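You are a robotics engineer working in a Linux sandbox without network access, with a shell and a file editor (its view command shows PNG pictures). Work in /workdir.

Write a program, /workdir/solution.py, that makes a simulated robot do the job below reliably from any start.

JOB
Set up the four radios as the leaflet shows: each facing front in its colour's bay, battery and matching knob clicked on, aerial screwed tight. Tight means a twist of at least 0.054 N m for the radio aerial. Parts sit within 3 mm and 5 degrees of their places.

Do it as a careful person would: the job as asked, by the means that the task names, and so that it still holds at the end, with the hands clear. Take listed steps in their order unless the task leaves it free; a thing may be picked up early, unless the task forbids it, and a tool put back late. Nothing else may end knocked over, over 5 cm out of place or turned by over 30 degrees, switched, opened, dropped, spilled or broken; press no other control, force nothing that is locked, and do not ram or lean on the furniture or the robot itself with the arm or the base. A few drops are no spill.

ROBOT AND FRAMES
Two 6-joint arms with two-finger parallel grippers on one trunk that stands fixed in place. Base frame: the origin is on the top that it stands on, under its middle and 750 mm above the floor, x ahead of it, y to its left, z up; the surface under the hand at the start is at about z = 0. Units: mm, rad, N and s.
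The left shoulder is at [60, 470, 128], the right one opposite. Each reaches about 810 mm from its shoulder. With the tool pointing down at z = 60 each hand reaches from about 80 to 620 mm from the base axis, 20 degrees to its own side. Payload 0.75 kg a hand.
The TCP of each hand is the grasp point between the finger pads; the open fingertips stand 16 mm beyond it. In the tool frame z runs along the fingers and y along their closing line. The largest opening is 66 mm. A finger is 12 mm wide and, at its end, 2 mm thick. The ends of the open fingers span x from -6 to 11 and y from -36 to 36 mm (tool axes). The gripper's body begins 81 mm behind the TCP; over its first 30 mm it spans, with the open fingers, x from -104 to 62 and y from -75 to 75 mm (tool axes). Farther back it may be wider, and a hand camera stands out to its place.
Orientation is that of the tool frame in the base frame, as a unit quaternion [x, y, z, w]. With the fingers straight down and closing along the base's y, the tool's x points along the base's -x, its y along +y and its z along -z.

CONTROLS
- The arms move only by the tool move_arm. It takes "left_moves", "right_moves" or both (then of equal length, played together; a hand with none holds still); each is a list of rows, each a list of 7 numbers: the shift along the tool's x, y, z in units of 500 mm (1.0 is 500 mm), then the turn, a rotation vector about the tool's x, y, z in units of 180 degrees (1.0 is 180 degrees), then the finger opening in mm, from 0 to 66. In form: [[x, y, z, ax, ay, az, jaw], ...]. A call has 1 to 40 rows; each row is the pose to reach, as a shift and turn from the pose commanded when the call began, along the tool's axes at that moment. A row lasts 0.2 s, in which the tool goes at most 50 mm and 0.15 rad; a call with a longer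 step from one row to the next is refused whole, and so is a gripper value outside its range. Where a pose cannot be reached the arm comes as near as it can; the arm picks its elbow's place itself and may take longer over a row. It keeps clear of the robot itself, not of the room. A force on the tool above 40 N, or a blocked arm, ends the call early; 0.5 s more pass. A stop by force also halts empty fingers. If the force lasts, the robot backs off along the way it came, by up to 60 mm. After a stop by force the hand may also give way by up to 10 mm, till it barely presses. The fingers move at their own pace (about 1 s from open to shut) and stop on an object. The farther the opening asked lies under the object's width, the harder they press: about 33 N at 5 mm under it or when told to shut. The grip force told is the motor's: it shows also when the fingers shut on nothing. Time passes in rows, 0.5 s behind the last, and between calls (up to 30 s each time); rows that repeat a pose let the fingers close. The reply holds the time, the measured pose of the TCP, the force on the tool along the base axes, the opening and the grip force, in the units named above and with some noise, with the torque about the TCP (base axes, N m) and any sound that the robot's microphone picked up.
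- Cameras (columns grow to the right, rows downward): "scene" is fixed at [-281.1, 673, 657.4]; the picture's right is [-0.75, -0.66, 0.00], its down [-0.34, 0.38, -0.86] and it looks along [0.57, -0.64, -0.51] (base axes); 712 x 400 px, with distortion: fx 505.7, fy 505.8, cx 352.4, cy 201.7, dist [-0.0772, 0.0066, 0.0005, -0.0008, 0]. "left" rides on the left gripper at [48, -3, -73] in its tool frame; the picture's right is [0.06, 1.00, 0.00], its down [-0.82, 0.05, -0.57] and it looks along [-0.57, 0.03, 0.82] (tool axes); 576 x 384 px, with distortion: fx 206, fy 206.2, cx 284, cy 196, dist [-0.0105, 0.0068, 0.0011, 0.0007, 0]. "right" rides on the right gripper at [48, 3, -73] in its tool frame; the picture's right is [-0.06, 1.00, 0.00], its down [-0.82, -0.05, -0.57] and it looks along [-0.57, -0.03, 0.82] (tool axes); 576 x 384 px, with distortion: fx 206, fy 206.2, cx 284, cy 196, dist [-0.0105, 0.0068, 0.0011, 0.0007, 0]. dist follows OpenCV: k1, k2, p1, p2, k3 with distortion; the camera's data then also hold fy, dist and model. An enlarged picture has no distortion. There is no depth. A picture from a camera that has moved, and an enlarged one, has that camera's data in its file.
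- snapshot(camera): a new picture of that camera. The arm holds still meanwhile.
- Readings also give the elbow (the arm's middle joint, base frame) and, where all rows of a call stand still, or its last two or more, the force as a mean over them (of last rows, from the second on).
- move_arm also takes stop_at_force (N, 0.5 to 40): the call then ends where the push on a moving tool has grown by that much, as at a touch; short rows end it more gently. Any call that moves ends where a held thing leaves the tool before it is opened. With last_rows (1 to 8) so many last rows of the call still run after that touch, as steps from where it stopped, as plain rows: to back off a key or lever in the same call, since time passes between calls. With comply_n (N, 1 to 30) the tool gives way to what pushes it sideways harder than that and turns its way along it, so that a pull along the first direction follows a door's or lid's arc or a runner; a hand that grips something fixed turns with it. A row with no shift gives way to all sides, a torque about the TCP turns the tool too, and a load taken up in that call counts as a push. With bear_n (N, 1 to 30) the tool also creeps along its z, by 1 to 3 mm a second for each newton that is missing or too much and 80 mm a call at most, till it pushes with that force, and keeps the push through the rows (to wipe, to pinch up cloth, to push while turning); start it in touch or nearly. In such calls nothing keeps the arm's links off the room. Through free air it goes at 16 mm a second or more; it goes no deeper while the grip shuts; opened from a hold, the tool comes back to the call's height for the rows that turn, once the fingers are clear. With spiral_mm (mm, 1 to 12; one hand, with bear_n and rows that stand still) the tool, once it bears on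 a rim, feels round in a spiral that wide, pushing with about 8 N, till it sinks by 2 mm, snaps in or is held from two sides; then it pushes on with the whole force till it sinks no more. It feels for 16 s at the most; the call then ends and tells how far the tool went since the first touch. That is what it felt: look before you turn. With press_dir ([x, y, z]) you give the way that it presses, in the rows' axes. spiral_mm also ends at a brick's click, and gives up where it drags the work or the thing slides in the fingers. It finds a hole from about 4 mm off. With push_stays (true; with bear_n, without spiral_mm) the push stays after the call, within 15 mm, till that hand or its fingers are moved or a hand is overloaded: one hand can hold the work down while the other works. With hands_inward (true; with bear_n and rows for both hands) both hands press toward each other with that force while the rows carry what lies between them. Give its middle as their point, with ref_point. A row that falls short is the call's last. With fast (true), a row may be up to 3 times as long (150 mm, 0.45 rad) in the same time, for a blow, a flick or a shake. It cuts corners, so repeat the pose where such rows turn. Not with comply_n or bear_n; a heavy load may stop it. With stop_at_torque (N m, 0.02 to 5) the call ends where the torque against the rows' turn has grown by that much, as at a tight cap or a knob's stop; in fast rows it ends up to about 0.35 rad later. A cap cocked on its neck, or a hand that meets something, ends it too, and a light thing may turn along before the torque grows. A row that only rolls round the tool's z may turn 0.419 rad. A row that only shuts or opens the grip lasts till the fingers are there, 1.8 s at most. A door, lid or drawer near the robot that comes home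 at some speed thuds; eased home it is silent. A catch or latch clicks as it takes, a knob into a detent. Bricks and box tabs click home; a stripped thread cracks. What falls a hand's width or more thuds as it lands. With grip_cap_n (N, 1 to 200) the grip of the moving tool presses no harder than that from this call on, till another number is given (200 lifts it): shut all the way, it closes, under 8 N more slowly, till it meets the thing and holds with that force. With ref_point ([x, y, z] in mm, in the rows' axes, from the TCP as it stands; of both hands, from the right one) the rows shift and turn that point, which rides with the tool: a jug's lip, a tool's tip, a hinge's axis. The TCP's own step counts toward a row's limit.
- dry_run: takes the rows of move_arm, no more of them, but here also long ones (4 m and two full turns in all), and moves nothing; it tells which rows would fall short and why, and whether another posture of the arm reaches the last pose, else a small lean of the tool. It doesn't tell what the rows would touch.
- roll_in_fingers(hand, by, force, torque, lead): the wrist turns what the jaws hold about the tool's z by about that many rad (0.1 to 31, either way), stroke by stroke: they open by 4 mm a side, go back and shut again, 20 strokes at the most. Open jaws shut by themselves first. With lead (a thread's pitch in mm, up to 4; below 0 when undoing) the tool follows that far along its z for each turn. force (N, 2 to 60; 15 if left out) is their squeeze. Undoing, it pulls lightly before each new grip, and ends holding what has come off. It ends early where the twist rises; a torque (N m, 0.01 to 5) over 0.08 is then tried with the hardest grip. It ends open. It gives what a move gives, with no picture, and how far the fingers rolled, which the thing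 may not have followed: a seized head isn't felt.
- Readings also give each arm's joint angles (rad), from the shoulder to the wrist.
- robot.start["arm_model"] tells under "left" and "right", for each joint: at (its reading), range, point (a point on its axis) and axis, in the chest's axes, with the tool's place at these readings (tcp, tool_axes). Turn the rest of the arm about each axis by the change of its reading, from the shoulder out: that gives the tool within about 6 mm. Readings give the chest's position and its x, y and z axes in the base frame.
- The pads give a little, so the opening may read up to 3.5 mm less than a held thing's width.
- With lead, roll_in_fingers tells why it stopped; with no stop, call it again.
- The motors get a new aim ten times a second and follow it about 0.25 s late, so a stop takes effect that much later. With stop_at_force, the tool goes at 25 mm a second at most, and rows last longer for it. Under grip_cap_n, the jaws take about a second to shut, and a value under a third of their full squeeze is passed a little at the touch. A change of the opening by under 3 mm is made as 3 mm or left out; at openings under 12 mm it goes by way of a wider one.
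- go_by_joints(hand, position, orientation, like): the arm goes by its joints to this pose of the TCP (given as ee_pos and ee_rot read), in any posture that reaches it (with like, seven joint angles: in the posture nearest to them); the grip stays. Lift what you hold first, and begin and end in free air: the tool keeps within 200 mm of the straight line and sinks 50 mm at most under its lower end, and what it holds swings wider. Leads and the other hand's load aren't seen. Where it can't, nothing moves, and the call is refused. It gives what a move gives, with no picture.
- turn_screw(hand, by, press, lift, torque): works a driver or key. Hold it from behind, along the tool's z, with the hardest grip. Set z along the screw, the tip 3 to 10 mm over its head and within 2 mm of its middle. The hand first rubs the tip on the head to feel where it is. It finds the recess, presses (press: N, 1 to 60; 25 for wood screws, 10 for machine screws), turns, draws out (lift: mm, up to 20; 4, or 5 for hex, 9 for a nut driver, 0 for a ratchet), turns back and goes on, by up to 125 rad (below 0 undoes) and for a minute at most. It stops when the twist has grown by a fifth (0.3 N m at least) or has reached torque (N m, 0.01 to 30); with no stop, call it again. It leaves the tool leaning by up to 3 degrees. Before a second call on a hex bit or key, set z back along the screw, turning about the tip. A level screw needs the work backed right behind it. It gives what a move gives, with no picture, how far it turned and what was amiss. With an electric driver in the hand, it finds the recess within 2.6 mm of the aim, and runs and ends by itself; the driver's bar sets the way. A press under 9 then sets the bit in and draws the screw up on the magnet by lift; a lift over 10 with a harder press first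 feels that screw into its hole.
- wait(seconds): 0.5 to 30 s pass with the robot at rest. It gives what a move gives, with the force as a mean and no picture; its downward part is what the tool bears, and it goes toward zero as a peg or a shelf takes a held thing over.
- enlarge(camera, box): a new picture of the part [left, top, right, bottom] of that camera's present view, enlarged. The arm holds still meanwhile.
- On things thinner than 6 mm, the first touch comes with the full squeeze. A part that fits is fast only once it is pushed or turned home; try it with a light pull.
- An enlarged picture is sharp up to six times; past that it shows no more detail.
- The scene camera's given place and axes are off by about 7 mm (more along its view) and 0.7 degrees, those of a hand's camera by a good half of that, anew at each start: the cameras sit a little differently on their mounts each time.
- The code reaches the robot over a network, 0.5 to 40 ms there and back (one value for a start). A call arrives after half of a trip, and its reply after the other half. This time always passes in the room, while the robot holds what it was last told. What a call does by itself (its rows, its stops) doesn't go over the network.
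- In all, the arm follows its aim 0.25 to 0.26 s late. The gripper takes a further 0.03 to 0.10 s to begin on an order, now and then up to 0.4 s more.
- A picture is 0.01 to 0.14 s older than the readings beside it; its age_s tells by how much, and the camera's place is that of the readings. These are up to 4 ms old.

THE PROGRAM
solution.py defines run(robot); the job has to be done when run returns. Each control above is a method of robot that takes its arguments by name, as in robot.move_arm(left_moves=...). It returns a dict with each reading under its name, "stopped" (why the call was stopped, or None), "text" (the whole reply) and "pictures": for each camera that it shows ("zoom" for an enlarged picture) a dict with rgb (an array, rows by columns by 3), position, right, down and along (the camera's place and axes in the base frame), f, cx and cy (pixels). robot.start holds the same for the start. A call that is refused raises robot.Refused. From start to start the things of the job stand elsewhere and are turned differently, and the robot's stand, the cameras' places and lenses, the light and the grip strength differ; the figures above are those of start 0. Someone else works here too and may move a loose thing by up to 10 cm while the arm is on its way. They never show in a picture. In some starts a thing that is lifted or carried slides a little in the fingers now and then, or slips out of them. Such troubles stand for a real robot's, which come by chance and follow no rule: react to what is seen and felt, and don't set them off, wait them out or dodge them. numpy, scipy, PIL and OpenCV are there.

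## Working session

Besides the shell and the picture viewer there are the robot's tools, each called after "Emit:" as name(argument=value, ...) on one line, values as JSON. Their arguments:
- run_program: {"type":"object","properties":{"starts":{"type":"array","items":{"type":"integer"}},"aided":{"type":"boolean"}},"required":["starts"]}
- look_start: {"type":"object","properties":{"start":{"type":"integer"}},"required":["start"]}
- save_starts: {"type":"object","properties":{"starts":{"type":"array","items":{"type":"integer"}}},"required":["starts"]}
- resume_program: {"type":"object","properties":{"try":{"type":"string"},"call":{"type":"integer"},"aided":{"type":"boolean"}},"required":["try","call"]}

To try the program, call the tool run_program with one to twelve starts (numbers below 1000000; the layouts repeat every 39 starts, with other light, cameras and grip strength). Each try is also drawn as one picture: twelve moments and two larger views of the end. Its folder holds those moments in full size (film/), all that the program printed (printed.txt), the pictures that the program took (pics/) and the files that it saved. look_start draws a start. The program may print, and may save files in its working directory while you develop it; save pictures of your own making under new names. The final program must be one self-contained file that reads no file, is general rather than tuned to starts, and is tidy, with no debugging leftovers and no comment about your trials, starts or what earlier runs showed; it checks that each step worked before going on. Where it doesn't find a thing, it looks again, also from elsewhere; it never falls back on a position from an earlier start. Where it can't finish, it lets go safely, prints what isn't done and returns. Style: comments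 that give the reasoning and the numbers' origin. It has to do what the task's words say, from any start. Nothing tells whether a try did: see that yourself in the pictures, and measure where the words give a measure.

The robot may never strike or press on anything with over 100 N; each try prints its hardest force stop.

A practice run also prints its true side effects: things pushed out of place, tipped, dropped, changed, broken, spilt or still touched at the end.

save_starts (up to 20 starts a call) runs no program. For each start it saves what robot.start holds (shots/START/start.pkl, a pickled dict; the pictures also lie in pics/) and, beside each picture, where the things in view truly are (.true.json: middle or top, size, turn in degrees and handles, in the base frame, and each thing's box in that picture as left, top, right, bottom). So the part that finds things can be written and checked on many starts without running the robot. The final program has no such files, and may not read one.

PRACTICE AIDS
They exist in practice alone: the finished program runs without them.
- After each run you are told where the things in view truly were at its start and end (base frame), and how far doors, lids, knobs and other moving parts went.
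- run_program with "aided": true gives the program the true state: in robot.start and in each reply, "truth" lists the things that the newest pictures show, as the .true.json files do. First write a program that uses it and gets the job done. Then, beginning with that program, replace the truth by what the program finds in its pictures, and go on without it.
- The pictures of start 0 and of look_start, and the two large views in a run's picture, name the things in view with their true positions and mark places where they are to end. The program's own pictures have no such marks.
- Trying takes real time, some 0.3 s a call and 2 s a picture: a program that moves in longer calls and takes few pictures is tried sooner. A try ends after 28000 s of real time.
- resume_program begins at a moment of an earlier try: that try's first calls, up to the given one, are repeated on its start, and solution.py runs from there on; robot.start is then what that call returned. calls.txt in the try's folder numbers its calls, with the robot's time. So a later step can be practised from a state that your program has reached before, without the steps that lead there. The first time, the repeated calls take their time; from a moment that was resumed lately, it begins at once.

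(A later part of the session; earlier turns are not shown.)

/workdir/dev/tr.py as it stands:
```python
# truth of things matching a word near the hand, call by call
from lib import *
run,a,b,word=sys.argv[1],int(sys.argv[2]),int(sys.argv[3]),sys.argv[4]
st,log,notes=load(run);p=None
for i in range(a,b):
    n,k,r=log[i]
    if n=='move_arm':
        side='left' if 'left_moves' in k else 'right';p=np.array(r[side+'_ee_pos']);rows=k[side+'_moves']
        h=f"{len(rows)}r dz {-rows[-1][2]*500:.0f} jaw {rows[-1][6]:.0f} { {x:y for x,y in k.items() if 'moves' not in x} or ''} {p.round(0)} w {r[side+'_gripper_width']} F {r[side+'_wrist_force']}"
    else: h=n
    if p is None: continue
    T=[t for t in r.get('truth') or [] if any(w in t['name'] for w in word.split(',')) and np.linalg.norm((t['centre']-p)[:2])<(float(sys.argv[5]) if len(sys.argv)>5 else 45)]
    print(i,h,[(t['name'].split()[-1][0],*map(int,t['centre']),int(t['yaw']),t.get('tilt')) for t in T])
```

Emit:
run_program(starts=[79,81,82,85,86,87,90,92,93,94,96,97], aided=true)

```text
start 79: the program ran to its end; ended at 1068 s after 870 calls; force stops 0; side effects: none; picture: runs/044_start79/film.png
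truly, at the start (base frame, mm): radio charger middle [240.0, -57.0, 17.0], turned -97.0 degrees; red crew radio middle [367.0, -422.0, 63.0], turned -90.0 degrees; yellow crew radio middle [356.0, 320.0, 63.0], turned -88.0 degrees; green crew radio middle [367.0, -302.0, 63.0], turned -90.0 degrees; blue crew radio middle [360.0, 200.0, 63.0], turned -88.0 degrees; radio battery middle [297.0, -422.0, 55.0], turned -90.0 degrees; red channel knob middle [219.0, 300.0, 18.0], turned 28.0 degrees; radio aerial middle [223.0, -394.0, 40.0], turned -90.0 degrees; radio battery middle [286.0, 317.0, 55.0], turned -88.0 degrees; yellow channel knob middle [217.0, 167.0, 18.0], turned -88.0 degrees; radio battery middle [297.0, -302.0, 55.0], turned -90.0 degrees; green channel knob middle [223.0, -450.0, 18.0], turned -90.0 degrees; radio aerial middle [223.0, -274.0, 40.0], turned -90.0 degrees; radio battery middle [290.0, 197.0, 55.0], turned -88.0 degrees; blue channel knob middle [223.0, -330.0, 18.0], turned -90.0 degrees; radio aerial middle [215.0, 223.0, 40.0], turned -88.0 degrees
truly, at the end (base frame, mm): radio charger middle [240.0, -57.0, 17.0], turned -97.0 degrees; red crew radio middle [268.0, 57.0, 66.0], turned -96.0 degrees; yellow crew radio middle [259.0, -20.0, 66.0], turned -96.0 degrees; green crew radio middle [249.0, -97.0, 66.0], turned -97.0 degrees; blue crew radio middle [239.0, -175.0, 66.0], turned -96.0 degrees; radio battery middle [251.0, -176.0, 64.0], turned -96.0 degrees; red channel knob middle [258.0, 45.0, 119.0], turned 67.0 degrees; radio aerial middle [232.0, -162.0, 141.0], turned -136.0 degrees; radio battery middle [280.0, 56.0, 64.0], turned -96.0 degrees; yellow channel knob middle [248.0, -33.0, 119.0], turned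 -33.0 degrees; radio aerial middle [251.0, -7.0, 141.0], turned -61.0 degrees; radio battery middle [261.0, -99.0, 64.0], turned -97.0 degrees; green channel knob middle [239.0, -110.0, 119.0], turned -97.0 degrees; radio aerial middle [242.0, -84.0, 141.0], turned -134.0 degrees; radio battery middle [270.0, -22.0, 64.0], turned -96.0 degrees; blue channel knob middle [229.0, -188.0, 119.0], turned -140.0 degrees
All four radios are set up.

start 81: the program ran to its end; ended at 1105 s after 910 calls; force stops 0; side effects: none; picture: runs/044_start81/film.png
truly, at the start (base frame, mm): radio charger middle [303.0, 9.0, 17.0], turned -90.0 degrees; red crew radio middle [343.0, -384.0, 63.0], turned -20.0 degrees; yellow crew radio middle [367.0, 372.0, 63.0], turned -90.0 degrees; green crew radio middle [335.0, -249.0, 63.0], turned 81.0 degrees; blue crew radio middle [352.0, 232.0, 63.0], turned 163.0 degrees; radio battery middle [283.0, -367.0, 55.0], turned -94.0 degrees; red channel knob middle [228.0, 328.0, 18.0], turned 12.0 degrees; radio aerial middle [211.0, -334.0, 40.0], turned -94.0 degrees; radio battery middle [297.0, 372.0, 55.0], turned -90.0 degrees; yellow channel knob middle [223.0, 224.0, 18.0], turned -90.0 degrees; radio aerial middle [223.0, 400.0, 40.0], turned -90.0 degrees; radio battery middle [290.0, -247.0, 55.0], turned -94.0 degrees; green channel knob middle [207.0, -390.0, 18.0], turned -94.0 degrees; radio aerial middle [219.0, -214.0, 40.0], turned -94.0 degrees; radio battery middle [297.0, 252.0, 55.0], turned -90.0 degrees; blue channel knob middle [215.0, -270.0, 18.0], turned -94.0 degrees
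truly, at the end (base frame, mm): radio charger middle [303.0, 9.0, 17.0], turned -90.0 degrees; red crew radio middle [318.0, 126.0, 66.0], turned -89.0 degrees; yellow crew radio middle [317.0, 48.0, 66.0], turned -89.0 degrees; green crew radio middle [317.0, -30.0, 66.0], turned -89.0 degrees; blue crew radio middle [317.0, -108.0, 66.0], turned -89.0 degrees; radio battery middle [329.0, -108.0, 64.0], turned -90.0 degrees; red channel knob middle [309.0, 112.0, 119.0], turned 71.0 degrees; radio aerial middle [308.0, -96.0, 141.0], turned -132.0 degrees; radio battery middle [329.0, 126.0, 64.0], turned -90.0 degrees; yellow channel knob middle [309.0, 34.0, 119.0], turned -25.0 degrees; radio aerial middle [309.0, 138.0, 141.0], turned -54.0 degrees; radio battery middle [329.0, -30.0, 64.0], turned -89.0 degrees; green channel knob middle [308.0, -44.0, 119.0], turned -121.0 degrees; radio aerial middle [308.0, -18.0, 141.0], turned -150.0 degrees; radio battery middle [329.0, 48.0, 64.0], turned -89.0 degrees; blue channel knob middle [308.0, -122.0, 119.0], turned -139.0 degrees
All four radios are set up.

start 82: the program ran to its end; ended at 1124 s after 921 calls; force stops 0; side effects: none; picture: runs/044_start82/film.png
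truly, at the start (base frame, mm): radio charger middle [260.0, -6.0, 17.0], turned -109.0 degrees; red crew radio middle [367.0, -372.0, 63.0], turned -90.0 degrees; yellow crew radio middle [374.0, 371.0, 63.0], turned -87.0 degrees; green crew radio middle [367.0, -252.0, 63.0], turned -90.0 degrees; blue crew radio middle [379.0, 251.0, 63.0], turned -87.0 degrees; radio battery middle [297.0, -372.0, 55.0], turned -90.0 degrees; red channel knob middle [231.0, 337.0, 18.0], turned -87.0 degrees; radio aerial middle [223.0, -344.0, 40.0], turned -90.0 degrees; radio battery middle [303.0, 368.0, 55.0], turned -87.0 degrees; yellow channel knob middle [251.0, 218.0, 18.0], turned -118.0 degrees; radio aerial middle [228.0, 393.0, 40.0], turned -87.0 degrees; radio battery middle [297.0, -252.0, 55.0], turned -90.0 degrees; green channel knob middle [223.0, -400.0, 18.0], turned -90.0 degrees; radio aerial middle [223.0, -224.0, 40.0], turned -90.0 degrees; radio battery middle [309.0, 248.0, 55.0], turned -87.0 degrees; blue channel knob middle [223.0, -280.0, 18.0], turned -90.0 degrees
truly, at the end (base frame, mm): radio charger middle [260.0, -6.0, 17.0], turned -109.0 degrees; red crew radio middle [312.0, 100.0, 66.0], turned -108.0 degrees; yellow crew radio middle [286.0, 26.0, 66.0], turned -108.0 degrees; green crew radio middle [261.0, -48.0, 66.0], turned -108.0 degrees; blue crew radio middle [235.0, -121.0, 66.0], turned -108.0 degrees; radio battery middle [246.0, -125.0, 64.0], turned -108.0 degrees; red channel knob middle [299.0, 90.0, 119.0], turned -61.0 degrees; radio aerial middle [230.0, -107.0, 141.0], turned -148.0 degrees; radio battery middle [322.0, 96.0, 64.0], turned -109.0 degrees; yellow channel knob middle [273.0, 16.0, 119.0],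 turned -76.0 degrees; radio aerial middle [281.0, 41.0, 141.0], turned -70.0 degrees; radio battery middle [271.0, -51.0, 64.0], turned -108.0 degrees; green channel knob middle [248.0, -58.0, 119.0], turned -105.0 degrees; radio aerial middle [256.0, -33.0, 141.0], turned -164.0 degrees; radio battery middle [297.0, 23.0, 64.0], turned -109.0 degrees; blue channel knob middle [222.0, -131.0, 119.0], turned -153.0 degrees
All four radios are set up.

start 85: the program ran to its end; ended at 1195 s after 885 calls; force stops 0; side effects: none; picture: runs/044_start85/film.png
truly, at the start (base frame, mm): radio charger middle [258.0, 0.0, 17.0], turned 97.0 degrees; red crew radio middle [367.0, -372.0, 63.0], turned -90.0 degrees; yellow crew radio middle [367.0, 372.0, 63.0], turned -90.0 degrees; green crew radio middle [367.0, -252.0, 63.0], turned -90.0 degrees; blue crew radio middle [367.0, 252.0, 63.0], turned -90.0 degrees; radio battery middle [297.0, -372.0, 55.0], turned -90.0 degrees; red channel knob middle [223.0, 344.0, 18.0], turned -90.0 degrees; radio aerial middle [223.0, -344.0, 40.0], turned -90.0 degrees; radio battery middle [297.0, 372.0, 55.0], turned -90.0 degrees; yellow channel knob middle [223.0, 224.0, 18.0], turned -90.0 degrees; radio battery middle [297.0, -252.0, 55.0], turned -90.0 degrees; green channel knob middle [223.0, -400.0, 18.0], turned -90.0 degrees; radio aerial middle [223.0, -224.0, 40.0], turned -90.0 degrees; radio battery middle [297.0, 252.0, 55.0], turned -90.0 degrees; blue channel knob middle [223.0, -280.0, 18.0], turned -90.0 degrees; radio aerial middle [223.0, 280.0, 40.0], turned -90.0 degrees
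truly, at the end (base frame, mm): radio charger middle [258.0, 1.0, 17.0], turned 97.0 degrees; red crew radio middle [259.0, -117.0, 66.0], turned 98.0 degrees; yellow crew radio middle [249.0, -40.0, 66.0], turned 98.0 degrees; green crew radio middle [239.0, 38.0, 66.0], turned 98.0 degrees; blue crew radio middle [229.0, 115.0, 66.0], turned 98.0 degrees; radio battery middle [238.0, -42.0, 64.0], turned 98.0 degrees; red channel knob middle [266.0, -103.0, 119.0], turned -67.0 degrees; radio aerial middle [260.0, -51.0, 141.0], turned 59.0 degrees; radio battery middle [228.0, 36.0, 64.0], turned 98.0 degrees; yellow channel knob middle [256.0, -25.0, 119.0], turned 143.0 degrees; radio aerial middle [240.0, 104.0, 141.0], turned 134.0 degrees; radio battery middle [248.0, -119.0, 64.0], turned 98.0 degrees; green channel knob middle [246.0, 52.0, 119.0], turned 53.0 degrees; radio aerial middle [270.0, -128.0, 141.0], turned 41.0 degrees; radio battery middle [218.0, 113.0, 64.0], turned 98.0 degrees; blue channel knob middle [236.0, 130.0, 119.0], turned -172.0 degrees
All four radios are set up.

start 86: the program ran to its end; ended at 1234 s after 908 calls; force stops 0; side effects: none; picture: runs/044_start86/film.png
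truly, at the start (base frame, mm): radio charger middle [231.0, -46.0, 17.0], turned 167.0 degrees; red crew radio middle [383.0, -373.0, 63.0], turned -90.0 degrees; yellow crew radio middle [367.0, 372.0, 63.0], turned -90.0 degrees; green crew radio middle [382.0, -253.0, 63.0], turned -90.0 degrees; blue crew radio middle [367.0, 252.0, 63.0], turned -90.0 degrees; radio battery middle [312.0, -373.0, 55.0], turned -90.0 degrees; radio aerial middle [239.0, -345.0, 40.0], turned -90.0 degrees; radio battery middle [297.0, 372.0, 55.0], turned -90.0 degrees; yellow channel knob middle [207.0, 208.0, 18.0], turned -40.0 degrees; radio aerial middle [223.0, 400.0, 40.0], turned -90.0 degrees; radio battery middle [312.0, -253.0, 55.0], turned -90.0 degrees; green channel knob middle [239.0, -401.0, 18.0], turned -90.0 degrees; radio aerial middle [238.0, -225.0, 40.0], turned -90.0 degrees; radio battery middle [297.0, 252.0, 55.0], turned -90.0 degrees; blue channel knob middle [238.0, -281.0, 18.0], turned -90.0 degrees; radio aerial middle [223.0, 280.0, 40.0], turned -90.0 degrees
truly, at the end (base frame, mm): radio charger middle [231.0, -46.0, 17.0], turned 167.0 degrees; red crew radio middle [342.0, -87.0, 66.0], turned 168.0 degrees; yellow crew radio middle [266.0, -69.0, 66.0], turned 168.0 degrees; green crew radio middle [190.0, -51.0, 66.0], turned 167.0 degrees; blue crew radio middle [114.0, -33.0, 66.0], turned 167.0 degrees; radio battery middle [263.0, -80.0, 64.0], turned 168.0 degrees; red channel knob middle [330.0, -75.0, 119.0], turned 98.0 degrees; radio aerial middle [280.0, -63.0, 141.0], turned 164.0 degrees; radio battery middle [187.0, -62.0, 64.0], turned 167.0 degrees; yellow channel knob middle [254.0, -57.0, 119.0], turned -82.0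 degrees; radio aerial middle [128.0, -27.0, 141.0], turned -173.0 degrees; radio battery middle [339.0, -98.0, 64.0], turned 168.0 degrees; green channel knob middle [179.0, -40.0, 119.0], turned 148.0 degrees; radio aerial middle [356.0, -81.0, 141.0], turned 116.0 degrees; radio battery middle [111.0, -45.0, 64.0], turned 167.0 degrees; blue channel knob middle [102.0, -22.0, 119.0], turned 104.0 degrees
All four radios are set up.

start 87: the program ran to its end; ended at 1027 s after 839 calls; force stops 0; side effects: none; picture: runs/044_start87/film.png
truly, at the start (base frame, mm): radio charger middle [255.0, -67.0, 17.0], turned -90.0 degrees; red crew radio middle [367.0, -422.0, 63.0], turned -90.0 degrees; yellow crew radio middle [367.0, 322.0, 63.0], turned -90.0 degrees; green crew radio middle [367.0, -302.0, 63.0], turned -90.0 degrees; blue crew radio middle [361.0, 194.0, 63.0], turned -4.0 degrees; radio battery middle [297.0, -422.0, 55.0], turned -90.0 degrees; red channel knob middle [223.0, 294.0, 18.0], turned -90.0 degrees; radio aerial middle [223.0, -394.0, 40.0], turned -90.0 degrees; radio battery middle [297.0, 322.0, 55.0], turned -90.0 degrees; yellow channel knob middle [228.0, 159.0, 18.0], turned -2.0 degrees; radio aerial middle [223.0, 350.0, 40.0], turned -90.0 degrees; radio battery middle [297.0, -302.0, 55.0], turned -90.0 degrees; green channel knob middle [223.0, -450.0, 18.0], turned -90.0 degrees; radio aerial middle [223.0, -274.0, 40.0], turned -90.0 degrees; radio battery middle [297.0, 202.0, 55.0], turned -90.0 degrees; blue channel knob middle [223.0, -330.0, 18.0], turned -90.0 degrees
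truly, at the end (base frame, mm): radio charger middle [256.0, -67.0, 17.0], turned -90.0 degrees; red crew radio middle [269.0, 50.0, 66.0], turned -89.0 degrees; yellow crew radio middle [270.0, -27.0, 66.0], turned -90.0 degrees; green crew radio middle [270.0, -105.0, 66.0], turned -89.0 degrees; blue crew radio middle [270.0, -183.0, 66.0], turned -89.0 degrees; radio battery middle [281.0, -183.0, 64.0], turned -89.0 degrees; red channel knob middle [261.0, 37.0, 119.0], turned -45.0 degrees; radio aerial middle [261.0, -171.0, 141.0], turned -129.0 degrees; radio battery middle [281.0, 51.0, 64.0], turned -89.0 degrees; yellow channel knob middle [261.0, -41.0, 119.0], turned 42.0 degrees; radio aerial middle [260.0, 63.0, 141.0], turned -42.0 degrees; radio battery middle [281.0, -105.0, 64.0], turned -89.0 degrees; green channel knob middle [261.0, -119.0, 119.0], turned -90.0 degrees; radio aerial middle [260.0, -93.0, 141.0], turned -131.0 degrees; radio battery middle [281.0, -27.0, 64.0], turned -90.0 degrees; blue channel knob middle [261.0, -197.0, 119.0], turned -134.0 degrees
All four radios are set up.

start 90: the program ran to its end; ended at 1046 s after 844 calls; force stops 0; side effects: none; picture: runs/044_start90/film.png
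truly, at the start (base frame, mm): radio charger middle [238.0, 22.0, 17.0], turned 180.0 degrees; red crew radio middle [354.0, -366.0, 63.0], turned -91.0 degrees; yellow crew radio middle [367.0, 372.0, 63.0], turned -90.0 degrees; green crew radio middle [355.0, -246.0, 63.0], turned -91.0 degrees; blue crew radio middle [377.0, 242.0, 63.0], turned 7.0 degrees; radio battery middle [283.0, -365.0, 55.0], turned -91.0 degrees; red channel knob middle [208.0, 333.0, 18.0], turned 116.0 degrees; radio aerial middle [210.0, -336.0, 40.0], turned -91.0 degrees; radio battery middle [297.0, 372.0, 55.0], turned -90.0 degrees; yellow channel knob middle [223.0, 224.0, 18.0], turned -90.0 degrees; radio aerial middle [223.0, 400.0, 40.0], turned -90.0 degrees; radio battery middle [285.0, -245.0, 55.0], turned -91.0 degrees; green channel knob middle [215.0, -373.0, 18.0], turned 149.0 degrees; radio aerial middle [212.0, -216.0, 40.0], turned -91.0 degrees; radio battery middle [297.0, 252.0, 55.0], turned -90.0 degrees; blue channel knob middle [230.0, -253.0, 18.0], turned -54.0 degrees
truly, at the end (base frame, mm): radio charger middle [238.0, 23.0, 17.0], turned 180.0 degrees; red crew radio middle [355.0, 9.0, 66.0], turned -179.0 degrees; yellow crew radio middle [277.0, 9.0, 66.0], turned -179.0 degrees; green crew radio middle [199.0, 9.0, 66.0], turned -179.0 degrees; blue crew radio middle [121.0, 9.0, 66.0], turned -179.0 degrees; radio battery middle [277.0, -3.0, 64.0], turned -180.0 degrees; red channel knob middle [341.0, 17.0, 119.0], turned 70.0 degrees; radio aerial middle [133.0, 18.0, 141.0], turned 161.0 degrees; radio battery middle [355.0, -3.0, 64.0], turned -179.0 degrees; yellow channel knob middle [263.0, 17.0, 119.0], turned -120.0 degrees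; radio aerial middle [211.0, 18.0, 141.0], turned -147.0 degrees; radio battery middle [199.0, -3.0, 64.0], turned -180.0 degrees; green channel knob middle [185.0, 17.0, 119.0], turned 2.0 degrees; radio aerial middle [289.0, 18.0, 141.0], turned 123.0 degrees; radio battery middle [121.0, -3.0, 64.0], turned -179.0 degrees; blue channel knob middle [107.0, 18.0, 119.0], turned 161.0 degrees
All four radios are set up.

start 92: the program ran to its end; ended at 262 s after 133 calls; force stops 0; side effects: crew radios battery1 is still touched; picture: runs/044_start92/film.png
truly, at the start (base frame, mm): radio charger middle [249.0, -10.0, 17.0], turned 161.0 degrees; red crew radio middle [364.0, -373.0, 63.0], turned -92.0 degrees; yellow crew radio middle [367.0, 372.0, 63.0], turned -90.0 degrees; green crew radio middle [368.0, -253.0, 63.0], turned -92.0 degrees; blue crew radio middle [367.0, 252.0, 63.0], turned -90.0 degrees; radio battery middle [294.0, -371.0, 55.0], turned -92.0 degrees; radio aerial middle [221.0, -341.0, 40.0], turned -92.0 degrees; radio battery middle [297.0, 372.0, 55.0], turned -90.0 degrees; yellow channel knob middle [223.0, 224.0, 18.0], turned -90.0 degrees; radio aerial middle [223.0, 400.0, 40.0], turned -90.0 degrees; radio battery middle [297.0, -251.0, 55.0], turned -92.0 degrees; green channel knob middle [220.0, -397.0, 18.0], turned -92.0 degrees; radio aerial middle [224.0, -221.0, 40.0], turned -92.0 degrees; radio battery middle [297.0, 252.0, 55.0], turned -90.0 degrees; blue channel knob middle [231.0, -259.0, 18.0], turned -124.0 degrees; radio aerial middle [223.0, 280.0, 40.0], turned -90.0 degrees
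truly, at the end (base frame, mm): radio charger middle [249.0, -10.0, 17.0], turned 161.0 degrees; red crew radio middle [284.0, -370.0, 43.0], turned -94.0 degrees; yellow crew radio middle [367.0, 372.0, 63.0], turned -90.0 degrees; green crew radio middle [368.0, -253.0, 63.0], turned -92.0 degrees; blue crew radio middle [367.0, 252.0, 63.0], turned -90.0 degrees; radio battery middle [288.0, -434.0, 247.0], turned -91.0 degrees; red channel knob middle [223.0, 344.0, 18.0], turned -90.0 degrees; radio aerial middle [221.0, -341.0, 40.0], turned -92.0 degrees; radio battery middle [297.0, 372.0, 55.0], turned -90.0 degrees; yellow channel knob middle [223.0, 224.0, 18.0], turned -90.0 degrees; radio aerial middle [223.0, 400.0, 40.0], turned -90.0 degrees; radio battery middle [297.0, -251.0, 55.0], turned -92.0 degrees; green channel knob middle [220.0, -397.0, 18.0], turned -92.0 degrees; radio aerial middle [224.0, -221.0, 40.0], turned -92.0 degrees; radio battery middle [297.0, 252.0, 55.0], turned -90.0 degrees; blue channel knob middle [231.0, -259.0, 18.0], turned -124.0 degrees
the red radio cannot be made out in the fingers
the red radio cannot be made out in the fingers
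Not done: red radio, yellow radio, green radio, blue radio, red radio's battery, yellow radio's battery, green radio's battery, blue radio's battery, red radio's knob, yellow radio's knob, green radio's knob, blue radio's knob, red radio's aerial, yellow radio's aerial, green radio's aerial, blue radio's aerial

start 93: the program ran to its end; ended at 1200 s after 910 calls; force stops 0; side effects: none; picture: runs/044_start93/film.png
truly, at the start (base frame, mm): radio charger middle [203.0, -6.0, 17.0], turned 126.0 degrees; red crew radio middle [367.0, -372.0, 63.0], turned -90.0 degrees; yellow crew radio middle [352.0, 367.0, 63.0], turned -91.0 degrees; green crew radio middle [352.0, -271.0, 63.0], turned -116.0 degrees; blue crew radio middle [349.0, 247.0, 63.0], turned -91.0 degrees; radio battery middle [297.0, -372.0, 55.0], turned -90.0 degrees; red channel knob middle [208.0, 343.0, 18.0], turned -91.0 degrees; radio aerial middle [223.0, -344.0, 40.0], turned -90.0 degrees; radio battery middle [282.0, 369.0, 55.0], turned -91.0 degrees; yellow channel knob middle [205.0, 223.0, 18.0], turned -91.0 degrees; radio aerial middle [209.0, 399.0, 40.0], turned -91.0 degrees; radio battery middle [297.0, -252.0, 55.0], turned -90.0 degrees; radio aerial middle [223.0, -224.0, 40.0], turned -90.0 degrees; radio battery middle [279.0, 249.0, 55.0], turned -91.0 degrees; blue channel knob middle [241.0, -260.0, 18.0], turned -31.0 degrees; radio aerial middle [206.0, 279.0, 40.0], turned -91.0 degrees
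truly, at the end (base frame, mm): radio charger middle [203.0, -6.0, 17.0], turned 126.0 degrees; red crew radio middle [260.0, -109.0, 66.0], turned 126.0 degrees; yellow crew radio middle [215.0, -45.0, 66.0], turned 127.0 degrees; green crew radio middle [169.0, 18.0, 66.0], turned 127.0 degrees; blue crew radio middle [123.0, 80.0, 66.0], turned 126.0 degrees; radio battery middle [206.0, -52.0, 64.0], turned 127.0 degrees; red channel knob middle [260.0, -92.0, 119.0], turned -11.0 degrees; radio aerial middle [230.0, -50.0, 141.0], turned 86.0 degrees; radio battery middle [114.0, 74.0, 64.0], turned 126.0 degrees; yellow channel knob middle [214.0, -29.0, 119.0], turned -172.0 degrees; radio aerial middle [184.0, 13.0, 141.0], turned 158.0 degrees; radio battery middle [251.0, -115.0, 64.0], turned 126.0 degrees; green channel knob middle [168.0, 34.0, 119.0], turned -74.0 degrees; radio aerial middle [275.0, -113.0, 141.0], turned 72.0 degrees; radio battery middle [160.0, 11.0, 64.0], turned 127.0 degrees; blue channel knob middle [122.0, 97.0, 119.0], turned -71.0 degrees
All four radios are set up.

start 94: the program ran to its end; ended at 1191 s after 920 calls; force stops 0; side effects: none; picture: runs/044_start94/film.png
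truly, at the start (base frame, mm): radio charger middle [293.0, -9.0, 17.0], turned -93.0 degrees; red crew radio middle [367.0, -372.0, 63.0], turned -90.0 degrees; yellow crew radio middle [367.0, 372.0, 63.0], turned -90.0 degrees; green crew radio middle [367.0, -252.0, 63.0], turned -90.0 degrees; blue crew radio middle [367.0, 252.0, 63.0], turned -90.0 degrees; radio battery middle [297.0, -372.0, 55.0], turned -90.0 degrees; red channel knob middle [223.0, 344.0, 18.0], turned -90.0 degrees; radio aerial middle [223.0, -344.0, 40.0], turned -90.0 degrees; radio battery middle [297.0, 372.0, 55.0], turned -90.0 degrees; yellow channel knob middle [223.0, 224.0, 18.0], turned -90.0 degrees; radio battery middle [297.0, -252.0, 55.0], turned -90.0 degrees; green channel knob middle [223.0, -400.0, 18.0], turned -90.0 degrees; radio aerial middle [223.0, -224.0, 40.0], turned -90.0 degrees; radio battery middle [297.0, 252.0, 55.0], turned -90.0 degrees; blue channel knob middle [223.0, -280.0, 18.0], turned -90.0 degrees; radio aerial middle [223.0, 280.0, 40.0], turned -90.0 degrees
truly, at the end (base frame, mm): radio charger middle [293.0, -9.0, 17.0], turned -93.0 degrees; red crew radio middle [314.0, 107.0, 66.0], turned -93.0 degrees; yellow crew radio middle [309.0, 29.0, 66.0], turned -92.0 degrees; green crew radio middle [305.0, -49.0, 66.0], turned -92.0 degrees; blue crew radio middle [301.0, -127.0, 66.0], turned -93.0 degrees; radio battery middle [312.0, -128.0, 64.0], turned -93.0 degrees; red channel knob middle [304.0, 94.0, 119.0], turned -15.0 degrees; radio aerial middle [292.0, -114.0, 141.0], turned -130.0 degrees; radio battery middle [325.0, 106.0, 64.0], turned -93.0 degrees; yellow channel knob middle [300.0, 16.0, 119.0], turned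 -29.0 degrees; radio aerial middle [305.0, 120.0, 141.0], turned -56.0 degrees; radio battery middle [316.0, -49.0, 64.0], turned -93.0 degrees; green channel knob middle [295.0, -62.0, 119.0], turned -137.0 degrees; radio aerial middle [297.0, -36.0, 141.0], turned -147.0 degrees; radio battery middle [321.0, 28.0, 64.0], turned -93.0 degrees; blue channel knob middle [291.0, -140.0, 119.0], turned -137.0 degrees
All four radios are set up.

start 96: the program ran to its end; ended at 1261 s after 979 calls; force stops 0; side effects: none; picture: runs/044_start96/film.png
truly, at the start (base frame, mm): radio charger middle [295.0, 8.0, 17.0], turned 76.0 degrees; red crew radio middle [365.0, -386.0, 63.0], turned -39.0 degrees; yellow crew radio middle [367.0, 372.0, 63.0], turned -90.0 degrees; green crew radio middle [368.0, -267.0, 63.0], turned -98.0 degrees; blue crew radio middle [367.0, 252.0, 63.0], turned -90.0 degrees; radio battery middle [297.0, -372.0, 55.0], turned -90.0 degrees; red channel knob middle [223.0, 344.0, 18.0], turned -90.0 degrees; radio aerial middle [223.0, -344.0, 40.0], turned -90.0 degrees; radio battery middle [297.0, 372.0, 55.0], turned -90.0 degrees; yellow channel knob middle [223.0, 224.0, 18.0], turned -90.0 degrees; radio aerial middle [223.0, 400.0, 40.0], turned -90.0 degrees; radio battery middle [297.0, -252.0, 55.0], turned -90.0 degrees; green channel knob middle [220.0, -378.0, 18.0], turned -111.0 degrees; radio aerial middle [223.0, -224.0, 40.0], turned -90.0 degrees; radio battery middle [297.0, 252.0, 55.0], turned -90.0 degrees; blue channel knob middle [223.0, -280.0, 18.0], turned -90.0 degrees
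truly, at the end (base frame, mm): radio charger middle [295.0, 8.0, 17.0], turned 76.0 degrees; red crew radio middle [253.0, -102.0, 66.0], turned 77.0 degrees; yellow crew radio middle [272.0, -26.0, 66.0], turned 77.0 degrees; green crew radio middle [290.0, 50.0, 66.0], turned 77.0 degrees; blue crew radio middle [309.0, 125.0, 66.0], turned 77.0 degrees; radio battery middle [261.0, -24.0, 64.0], turned 77.0 degrees; red channel knob middle [265.0, -91.0, 119.0], turned -33.0 degrees; radio aerial middle [278.0, -41.0, 141.0], turned 49.0 degrees; radio battery middle [298.0, 128.0, 64.0], turned 77.0 degrees; yellow channel knob middle [284.0, -15.0, 119.0], turned 137.0 degrees; radio aerial middle [296.0, 35.0, 141.0], turned 97.0 degrees; radio battery middle [242.0, -100.0, 64.0], turned 77.0 degrees; green channel knob middle [302.0, 61.0, 119.0], turned 129.0 degrees; radio aerial middle [259.0, -117.0, 141.0], turned 19.0 degrees; radio battery middle [279.0, 52.0, 64.0], turned 77.0 degrees; blue channel knob middle [321.0, 136.0, 119.0], turned -179.0 degrees
All four radios are set up.

start 97: the program ran to its end; ended at 1115 s after 897 calls; force stops 0; side effects: none; picture: runs/044_start97/film.png
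truly, at the start (base frame, mm): radio charger middle [248.0, -51.0, 17.0], turned -80.0 degrees; red crew radio middle [373.0, -414.0, 63.0], turned -89.0 degrees; yellow crew radio middle [352.0, 310.0, 63.0], turned 148.0 degrees; green crew radio middle [363.0, -289.0, 63.0], turned 26.0 degrees; blue crew radio middle [367.0, 202.0, 63.0], turned -90.0 degrees; radio battery middle [302.0, -415.0, 55.0], turned -89.0 degrees; red channel knob middle [223.0, 294.0, 18.0], turned -90.0 degrees; radio aerial middle [228.0, -388.0, 40.0], turned -89.0 degrees; radio battery middle [297.0, 322.0, 55.0], turned -90.0 degrees; yellow channel knob middle [223.0, 174.0, 18.0], turned -90.0 degrees; radio battery middle [301.0, -295.0, 55.0], turned -89.0 degrees; green channel knob middle [229.0, -444.0, 18.0], turned -89.0 degrees; radio aerial middle [226.0, -268.0, 40.0], turned -89.0 degrees; radio battery middle [297.0, 202.0, 55.0], turned -90.0 degrees; blue channel knob middle [227.0, -324.0, 18.0], turned -89.0 degrees; radio aerial middle [223.0, 230.0, 40.0], turned -90.0 degrees
truly, at the end (base frame, mm): radio charger middle [248.0, -50.0, 17.0], turned -80.0 degrees; red crew radio middle [241.0, 68.0, 66.0], turned -79.0 degrees; yellow crew radio middle [255.0, -9.0, 66.0], turned -80.0 degrees; green crew radio middle [269.0, -86.0, 66.0], turned -79.0 degrees; blue crew radio middle [283.0, -162.0, 66.0], turned -79.0 degrees; radio battery middle [295.0, -160.0, 64.0], turned -79.0 degrees; red channel knob middle [235.0, 53.0, 119.0], turned -35.0 degrees; radio aerial middle [272.0, -152.0, 141.0], turned -106.0 degrees; radio battery middle [252.0, 70.0, 64.0], turned -79.0 degrees; yellow channel knob middle [249.0, -24.0, 119.0], turned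 -20.0 degrees; radio aerial middle [230.0, 78.0, 141.0], turned -45.0 degrees; radio battery middle [281.0, -83.0, 64.0], turned -80.0 degrees; green channel knob middle [263.0, -101.0, 119.0], turned -79.0 degrees; radio aerial middle [258.0, -75.0, 141.0], turned 11.0 degrees; radio battery middle [266.0, -7.0, 64.0], turned -80.0 degrees; blue channel knob middle [277.0, -177.0, 119.0], turned -124.0 degrees
All four radios are set up.
```

```bash
cd /workdir; python dev/events.py 044 12 | cut -c1-200; cat runs/044_start92/log.txt | grep -v "not allowed"| cut -c1-220 | tail -45
```

```text
== 044_start79 done 16 spirals 8 pushes 8 calls 870
   360 picked False left battery w 65.0 None
== 044_start81 done 16 spirals 2 pushes 8 calls 910
   157 picked False right green radio w 65.8 None
   841 MOVED red channel knob [308. 112. 123.] -> [306. 119. 122.] yaw 70.0 tilt 4
== 044_start82 done 16 spirals 4 pushes 9 calls 921
   341 MOVED radio battery [272. -52.  78.] -> [271. -52.  74.] yaw -109.0 tilt 1
   345 MOVED radio battery [271. -52.  74.] -> [271. -52.  65.] yaw -109.0 tilt 1
   848 MOVED yellow channel knob [273.  15. 120.] -> [274.  19. 120.] yaw -77.0 tilt 2
== 044_start85 done 16 spirals 6 pushes 8 calls 885
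   854 MOVED green crew radio [237.  38.  66.] -> [241.  38.  67.] yaw 97.0 tilt 2
== 044_start86 done 16 spirals 7 pushes 8 calls 908
   496 MISHAP the red knob is not where it was __init__ pick
   503 MOVED red channel knob [223. 344.  18.] -> [275. 295.  18.] yaw -85.0 tilt 0
   526 FOUND AGAIN red knob [269.2 297.7 17.5] tilt 0 yaw 16 buried 0.0
   526 IDENT 4 views merit 0.92 [269.2 297.7 19.2] tilt 0
   898 MOVED green channel knob [179. -39. 119.] -> [181. -39. 123.] yaw 148.0 tilt 1
   898 MOVED radio battery [187. -62.  64.] -> [188. -62.  68.] yaw 168.0 tilt 1
== 044_start87 done 16 spirals 4 pushes 8 calls 839
   765 MOVED red channel knob [259.  37. 119.] -> [263.  37. 120.] yaw -46.0 tilt 1
== 044_start90 done 16 spirals 1 pushes 8 calls 844
   72 SLID red crew radio 5 at [346.   4. 191.] tilt 10
   114 SLID green crew radio 6 at [200.   9.  93.] tilt 1
   427 SLID green channel knob 5 at [185.  20. 146.] tilt 1
   662 SLID radio aerial 6 at [117.  18. 220.] tilt 1
   816 MOVED red crew radio [355.   8.  66.] -> [355.   9.  71.] yaw 180.0 tilt 1
== 044_start92 done 0 spirals 0 pushes 0 calls 133
   73 !! move_arm ['stopped in row 6 (right hand): the held thing left the tool; the commanded pose is now the measured one']
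   73 MISHAP the red radio is not where it was __init__ dropped
   73 MOVED radio battery [ 294. -371.   55.] -> [ 290. -371.   56.] yaw -92.0 tilt 5
   73 SLID red crew radio 101 at [ 334. -371.   66.] tilt 28
   98 FOUND AGAIN red radio [ 334.8 -369.2 66.9] tilt 29 yaw -91 buried 0.0
   98 IDENT 3 views merit 0.75 [ 334.8 -369.2 66.9] tilt 29
   101 TURN red radio right merit 10.7 open 62 pick z [-7.7 0.2 -6.4] x up 0.77 goal [ 73.4 -148.9 20. ] tilt 90 z [-1. 1.7 -9.8]
   123 MOVED radio battery [ 290. -371.   56.] -> [ 292. -371.   79.] yaw -91.0 tilt 5
   125 MISHAP the red radio cannot be made out in the fingers check_held turn_up
   126 MOVED radio battery [ 292. -371.   79.] -> [ 286. -372.  177.] yaw -91.0 tilt 16
   126 SLID red crew radio 124 at [ 284. -370.   43.] tilt 90
   128 MISHAP the red radio cannot be made out in the fingers check_held free_hand
== 044_start93 done 16 spirals 5 pushes 8 calls 910
   227 picked False right battery w 65.2 None
== 044_start94 done 16 spirals 8 pushes 8 calls 920
   71 SLID red crew radio 6 at [149.  41. 192.] tilt 1
   548 MOVED red channel knob [223. 344.  18.] -> [271. 323.  18.] yaw -93.0 tilt 1
   549 MISHAP the red knob is not where it was __init__ pick
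   549 MOVED red channel knob [271. 323.  18.] -> [275. 321.  18.] yaw -93.0 tilt 0
   550 MOVED red channel knob [275. 321.  18.] -> [286. 316.  18.] yaw -90.0 tilt 0
   579 FOUND AGAIN red knob [280.3 320.1 17.5] tilt 0 yaw 12 buried 0.0
   579 IDENT 4 views merit 0.92 [280.3 320. 19.5] tilt 0
   775 MOVED blue channel knob [ 290. -139.  127.] -> [ 290. -138.  123.] yaw -136.0 tilt 1
   884 MOVED yellow channel knob [300.  15. 120.] -> [304.  14. 120.] yaw -30.0 tilt 2
== 044_start96 done 16 spirals 3 pushes 8 calls 979
== 044_start97 done 16 spirals 5 pushes 8 calls 897
   657 MOVED green channel knob [ 263. -101.  124.] -> [265. -95. 122.] yaw -79.0 tilt 4
   734 MOVED blue channel knob [ 277. -177.  120.] -> [ 280. -173.  121.] yaw -125.0 tilt 3
   811 MOVED red channel knob [234.  53. 120.] -> [239.  54. 121.] yaw -36.0 tilt 3
   822 MOVED red channel knob [234.  53. 120.] -> [234.  57. 121.] yaw -36.0 tilt 3
   871 MOVED yellow channel knob [248. -24. 120.] -> [252. -23. 120.] yaw -20.0 tilt 2
[29] survey right [-0.  -0.5 -0.1  1.  -0.2 -0.1] [ 0.  -0.1  0. ] [-0.1  0.1 -0. ] [-2.9  0.3 -3.3] [('charger', array([247.1,  -9. ]), 162), ('board', array([ 295., -313.]), -90), ('aerial', array([ 224. , -220.1]), 0)
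[59] survey left [ 0.8 -0.4  0.2 -1.4  1.6  1.7] [0.6 1.9 1.9] [ 0.4 -0.2  0.1] [3.7 0.1 0.9] [('charger', array([247.1,  -9. ]), 162), ('board', array([ 295., -313.]), -90), ('aerial', array([ 224. , -220.1]), 0), ('bat
[59] install red radio charger
[62]     sight 0 red radio  sup 0.96 n 215 d [-1.6  0.3  1.1  0.2 -0.   0.1]
[69]     glide [ 0.2  0.4 -0.6] [ 0.1 -0.2 -0.1] [0.5 0.2 1.4]
[72]     sight 1 red radio held sup 0.93 n 204 d [-0.3  1.   1.   0.6  0.1 -0.1]
[72]   picked True right red radio w 20.8 [  2.  -10.   86.3]
[73]   !! move_arm ['stopped in row 6 (right hand): the held thing left the tool; the commanded pose is now the measured one']
[73]   MISHAP the red radio is not where it was __init__ dropped
[98]   IDENT 3 views merit 0.75 [ 334.8 -369.2   66.9] tilt 29
[98]   FOUND AGAIN red radio [ 334.8 -369.2   66.9] tilt 29 yaw -91 buried 0.0
[101]   TURN red radio right merit 10.7 open 62 pick z [-7.7  0.2 -6.4] x up 0.77 goal [  73.4 -148.9   20. ] tilt 90 z [-1.   1.7 -9.8]
[103]     sight 2 red radio  sup 0.95 n 210 d [ 0.2 -0.2 -1.1 -0.1 -0.2 -0. ]
[121]     glide [ 0.7 -1.   0.2] [-0.2 -0.1  0.5] [1.4 0.  0.6]
[124]     sight 3 red radio held sup 0.17 n 219 d [ 0.  -3.2  0.1 -1.6  0.   0.7]
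[125]     sight 4 red radio held sup 0.35 n 222 d [ 0.4 -0.3  0.6 -1.5 -0.4  0.2]
[125]   MISHAP the red radio cannot be made out in the fingers check_held turn_up
[127]     sight 5 red radio held sup 0.23 n 222 d [ 0.7  0.8  0.3  0.5 -0.6  0.6]
[128]     sight 6 red radio held sup 0.37 n 221 d [ 0.1 -0.5  0.1 -0.3  0.3  0.2]
[128]   MISHAP the red radio cannot be made out in the fingers check_held free_hand
[129]     sight 7 red radio held sup 0.34 n 220 d [ 0.5 -0.5  0.2 -0.6 -0.3  0.2]
[129]   MISHAP the red radio cannot be made out in the fingers check_held free_hand
[130]     sight 8 red radio held sup 0.34 n 221 d [-0.4 -0.7 -0.1 -0.6  0.3 -0.3]
[130]   MISHAP the red radio cannot be made out in the fingers check_held free_hand
[131]     sight 9 red radio held sup 0.33 n 221 d [-0.3 -0.1 -0.2  0.   0.2  0.1]
[131]   MISHAP the red radio cannot be made out in the fingers check_held free_hand
[132]     sight 10 red radio held sup 0.36 n 221 d [-0.1 -0.3  0.2 -0.3  0.1 -0.5]
[132]   MISHAP the red radio cannot be made out in the fingers check_held free_hand
```

```bash
cd /workdir/dev; python tr.py 044_start92 70 133 "red crew,battery,aerial" 110 | cut -c1-260; cat pv.py
```

```text
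70 5r dz 35 jaw 0  [ 357. -369.  118.] w 20.8 F [0.9, 0.2, -3.1] [('r', 365, -372, 84, -92, 0), ('b', 294, -371, 55, -92, 0)]
71 enlarge [('r', 365, -372, 84, -92, 0), ('b', 294, -371, 55, -92, 0)]
72 7r dz 105 jaw 0  [ 358. -371.  200.] w 0.0 F [0.6, -0.5, -2.0] [('r', 334, -371, 66, -91, 28), ('b', 290, -371, 56, -92, 5)]
73 2r dz -0 jaw 22  [ 358. -371.  200.] w 22.1 F [1.0, 0.0, 0.7] [('r', 334, -371, 66, -91, 28), ('b', 290, -371, 56, -92, 5)]
74 7r dz 51 jaw 22  [ 358. -371.  252.] w 22.1 F [-3.4, -1.4, -2.1] [('r', 334, -371, 66, -91, 28), ('b', 290, -371, 56, -92, 5)]
75 2r dz -0 jaw 66  [ 359. -371.  253.] w 66.0 F [-3.3, -0.5, -0.4] [('r', 334, -371, 66, -91, 28), ('b', 290, -371, 56, -92, 5)]
76 16r dz 10 jaw 66  [ 383. -376.  262.] w 66.0 F [-3.0, -0.2, -2.9] [('r', 334, -371, 66, -91, 28), ('b', 290, -371, 56, -92, 5)]
77 snapshot [('r', 334, -371, 66, -91, 28), ('b', 290, -371, 56, -92, 5)]
78 18r dz 5 jaw 66  [ 364. -390.  262.] w 66.0 F [2.2, 1.1, 1.6] [('r', 334, -371, 66, -91, 28), ('b', 290, -371, 56, -92, 5)]
79 snapshot [('r', 334, -371, 66, -91, 28), ('b', 290, -371, 56, -92, 5)]
80 40r dz 1 jaw 66  [ 352. -375.  262.] w 66.0 F [2.4, 1.1, 2.2] [('r', 334, -371, 66, -91, 28), ('b', 290, -371, 56, -92, 5)]
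81 14r dz 0 jaw 66  [ 350. -371.  263.] w 66.0 F [2.8, 0.5, 1.1] [('r', 334, -371, 66, -91, 28), ('b', 290, -371, 56, -92, 5)]
82 snapshot [('r', 334, -371, 66, -91, 28), ('b', 290, -371, 56, -92, 5)]
83 18r dz -4 jaw 66  [ 373. -358.  264.] w 66.0 F [-1.7, -1.5, -2.4] [('r', 334, -371, 66, -91, 28), ('b', 290, -371, 56, -92, 5)]
84 snapshot [('r', 334, -371, 66, -91, 28), ('b', 290, -371, 56, -92, 5)]
85 dry_run [('r', 334, -371, 66, -91, 28), ('b', 290, -371, 56, -92, 5)]
86 17r dz -4 jaw 66  [ 302. -378.  258.] w 66.0 F [2.5, -0.3, 1.7] [('r', 334, -371, 66, -91, 28), ('b', 290, -371, 56, -92, 5), ('a', 221, -341, 40, -92, 0)]
87 4r dz -58 jaw 66  [ 302. -375.  205.] w 66.0 F [0.5, 0.0, 1.3] [('r', 334, -371, 66, -91, 28), ('b', 290, -371, 56, -92, 5), ('a', 221, -341, 40, -92, 0)]
88 enlarge [('r', 334, -371, 66, -91, 28), ('b', 290, -371, 56, -92, 5), ('a', 221, -341, 40, -92, 0)]
89 4r dz 56 jaw 66  [ 303. -373.  257.] w 66.0 F [-1.0, -0.8, -1.5] [('r', 334, -371, 66, -91, 28), ('b', 290, -371, 56, -92, 5), ('a', 221, -341, 40, -92, 0)]
90 19r dz -3 jaw 66  [ 321. -311.  259.] w 66.0 F [-2.6, -2.9, -2.4] [('r', 334, -371, 66, -91, 28), ('b', 290, -371, 56, -92, 5), ('a', 221, -341, 40, -92, 0), ('b', 297, -251, 55, -92, 0)]
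91 5r dz -57 jaw 66  [ 319. -310.  197.] w 66.0 F [0.4, -0.2, 1.7] [('r', 334, -371, 66, -91, 28), ('b', 290, -371, 56, -92, 5), ('a', 221, -341, 40, -92, 0), ('b', 297, -251, 55, -92, 0)]
92 enlarge [('r', 334, -371, 66, -91, 28), ('b', 290, -371, 56, -92, 5), ('a', 221, -341, 40, -92, 0), ('b', 297, -251, 55, -92, 0)]
93 4r dz 62 jaw 66  [ 319. -310.  257.] w 66.0 F [0.0, 1.0, -1.3] [('r', 334, -371, 66, -91, 28), ('b', 290, -371, 56, -92, 5), ('a', 221, -341, 40, -92, 0), ('b', 297, -251, 55, -92, 0)]
94 40r dz -68 jaw 66  [ 324. -437.  255.] w 66.0 F [2.8, -1.1, 2.1] [('r', 334, -371, 66, -91, 28), ('b', 290, -371, 56, -92, 5)]
95 1r dz 1 jaw 66  [ 324. -438.  255.] w 66.0 F [2.4, -0.1, -0.1] [('r', 334, -371, 66, -91, 28), ('b', 290, -371, 56, -92, 5)]
96 4r dz -61 jaw 66  [ 323. -434.  195.] w 66.0 F [-1.3, -0.8, 1.6] [('r', 334, -371, 66, -91, 28), ('b', 290, -371, 56, -92, 5)]
97 enlarge [('r', 334, -371, 66, -91, 28), ('b', 290, -371, 56, -92, 5)]
98 dry_run [('r', 334, -371, 66, -91, 28), ('b', 290, -371, 56, -92, 5)]
99 dry_run [('r', 334, -371, 66, -91, 28), ('b', 290, -371, 56, -92, 5)]
100 dry_run [('r', 334, -371, 66, -91, 28), ('b', 290, -371, 56, -92, 5)]
101 22r dz -69 jaw 66  [ 328. -372.  146.] w 66.0 F [-2.4, -0.4, 0.1] [('r', 334, -371, 66, -91, 28), ('b', 290, -371, 56, -92, 5)]
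102 enlarge [('r', 334, -371, 66, -91, 28), ('b', 290, -371, 56, -92, 5)]
103 2r dz -0 jaw 62  [ 327. -371.  146.] w 62.0 F [-2.3, -1.0, 0.4] [('r', 334, -371, 66, -91, 28), ('b', 290, -371, 56, -92, 5)]
104 2r dz -12 jaw 62  [ 314. -372.  140.] w 62.0 F [2.7, 0.7, -0.5] [('r', 334, -371, 66, -91, 28), ('b', 290, -371, 56, -92, 5), ('a', 221, -341, 40, -92, 0)]
105 1r dz -1 jaw 62  [ 315. -372.  138.] w 62.0 F [3.4, 0.1, -0.2] [('r', 334, -371, 66, -91, 28), ('b', 290, -371, 56, -92, 5), ('a', 221, -341, 40, -92, 0)]
106 1r dz -2 jaw 62  [ 315. -373.  135.] w 62.0 F [2.9, 0.5, -1.0] [('r', 334, -371, 66, -91, 28), ('b', 290, -371, 56, -92, 5), ('a', 221, -341, 40, -92, 0)]
107 1r dz -8 jaw 62  [ 315. -372.  131.] w 62.0 F [0.3, 0.7, 1.3] [('r', 334, -371, 66, -91, 28), ('b', 290, -371, 56, -92, 5), ('a', 221, -341, 40, -92, 0)]
108 1r dz -2 jaw 62  [ 315. -372.  128.] w 62.0 F [0.2, -0.3, 0.6] [('r', 334, -371, 66, -91, 28), ('b', 290, -371, 56, -92, 5), ('a', 221, -341, 40, -92, 0)]
109 1r dz -2 jaw 62  [ 315. -372.  125.] w 62.0 F [1.3, 0.5, 1.0] [('r', 334, -371, 66, -91, 28), ('b', 290, -371, 56, -92, 5), ('a', 221, -341, 40, -92, 0)]
110 1r dz -2 jaw 62  [ 315. -372.  122.] w 62.0 F [1.3, 0.2, 1.4] [('r', 334, -371, 66, -91, 28), ('b', 290, -371, 56, -92, 5), ('a', 221, -341, 40, -92, 0)]
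111 1r dz -2 jaw 62  [ 315. -372.  119.] w 62.0 F [0.9, -0.8, 2.2] [('r', 334, -371, 66, -91, 28), ('b', 290, -371, 56, -92, 5), ('a', 221, -341, 40, -92, 0)]
112 1r dz -2 jaw 62  [ 315. -372.  116.] w 62.0 F [0.6, 0.2, 1.5] [('r', 334, -371, 66, -91, 28), ('b', 290, -371, 56, -92, 5), ('a', 221, -341, 40, -92, 0)]
113 1r dz -2 jaw 62  [ 314. -372.  113.] w 62.0 F [1.2, -0.2, 1.1] [('r', 334, -371, 66, -91, 28), ('b', 290, -371, 56, -92, 5), ('a', 221, -341, 40, -92, 0)]
114 1r dz -2 jaw 62  [ 315. -372.  110.] w 62.0 F [0.2, -0.3, 1.4] [('r', 334, -371, 66, -91, 28), ('b', 290, -371, 56, -92, 5), ('a', 221, -341, 40, -92, 0)]
115 1r dz -2 jaw 62  [ 314. -372.  107.] w 62.0 F [1.5, 0.1, 1.7] [('r', 334, -371, 66, -91, 28), ('b', 290, -371, 56, -92, 5), ('a', 221, -341, 40, -92, 0)]
116 1r dz -2 jaw 62  [ 314. -372.  104.] w 62.0 F [-0.8, 0.3, 0.5] [('r', 334, -371, 66, -91, 28), ('b', 290, -371, 56, -92, 5), ('a', 221, -341, 40, -92, 0)]
117 1r dz -1 jaw 62  [ 316. -372.  100.] w 62.0 F [0.0, -0.1, 2.1] [('r', 334, -371, 66, -91, 28), ('b', 290, -371, 56, -92, 5), ('a', 221, -341, 40, -92, 0)]
118 1r dz -3 jaw 62  [ 316. -373.   98.] w 62.0 F [0.4, 0.3, 2.1] [('r', 334, -371, 66, -91, 28), ('b', 290, -371, 56, -92, 5), ('a', 221, -341, 40, -92, 0)]
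119 1r dz -2 jaw 62  [ 315. -372.   96.] w 62.0 F [-0.3, 0.4, 0.9] [('r', 334, -371, 66, -91, 28), ('b', 290, -371, 56, -92, 5), ('a', 221, -341, 40, -92, 0)]
120 1r dz -3 jaw 62  [ 314. -371.   91.] w 62.0 F [1.4, 0.0, 0.6] [('r', 334, -371, 66, -91, 28), ('b', 290, -371, 56, -92, 5), ('a', 221, -341, 40, -92, 0)]
121 2r dz -0 jaw 0  [ 313. -372.   91.] w 50.8 F [1.1, -0.2, 5.8] [('r', 334, -371, 66, -91, 28), ('b', 290, -370, 56, -91, 5), ('a', 221, -341, 40, -92, 0)]
122 6r dz 26 jaw 0  [ 316. -372.  114.] w 50.8 F [0.5, 0.2, -2.3] [('r', 337, -371, 66, -91, 26), ('b', 292, -371, 79, -91, 5), ('a', 221, -341, 40, -92, 0)]
123 enlarge [('r', 337, -371, 66, -91, 26), ('b', 292, -371, 79, -91, 5), ('a', 221, -341, 40, -92, 0)]
124 enlarge [('r', 337, -371, 66, -91, 26), ('b', 293, -371, 79, -91, 5), ('a', 221, -341, 40, -92, 0)]
125 7r dz 53 jaw 0  [ 302. -376.  215.] w 50.8 F [1.3, 0.4, -3.5] [('r', 284, -370, 43, -94, 90), ('b', 286, -372, 177, -91, 16), ('a', 221, -341, 40, -92, 0)]
126 enlarge [('r', 284, -370, 43, -94, 91), ('b', 286, -372, 177, -91, 16), ('a', 221, -341, 40, -92, 0)]
127 enlarge [('r', 284, -370, 43, -94, 90), ('b', 286, -372, 177, -91, 16), ('a', 221, -341, 40, -92, 0)]
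128 enlarge [('r', 284, -370, 43, -94, 90), ('b', 286, -372, 178, -91, 16), ('a', 221, -341, 40, -92, 0)]
129 enlarge [('r', 284, -370, 43, -94, 90), ('b', 286, -372, 178, -91, 16), ('a', 221, -341, 40, -92, 0)]
130 enlarge [('r', 284, -370, 43, -94, 90), ('b', 287, -372, 178, -91, 16), ('a', 221, -341, 40, -92, 0)]
131 enlarge [('r', 284, -370, 43, -94, 90), ('b', 287, -372, 179, -91, 16), ('a', 221, -341, 40, -92, 0)]
132 8r dz 40 jaw 0  [ 276. -434.  287.] w 50.8 F [1.5, 0.1, 1.7] [('r', 284, -370, 43, -94, 90), ('b', 288, -434, 247, -91, 55), ('a', 221, -341, 40, -92, 0)]
from lib import *
run=sys.argv[1];st,log,notes=load(run);ims=[];lab=[]
for i in range(int(sys.argv[2]),int(sys.argv[3])):
    n,k,r=log[i]
    if n in sys.argv[4].split(','):
        ims.append(list(r['pictures'].values())[0]['rgb']);lab.append(str(i))
        if len(sys.argv)>5: print(i,[(t['name'][:12],*map(round,t['centre']),round(t['yaw']),t.get('tilt')) for t in r.get('truth') or [] if any(w in t['name'] for w in sys.argv[5].split(','))])
montage(ims[:9],'pics/a.png',labels=lab,scale=0.8 if len(ims)>4 else 1)
```

```bash
cd /workdir/dev; python pv.py 044_start92 88 125 enlarge
```

```text
(no output)
```

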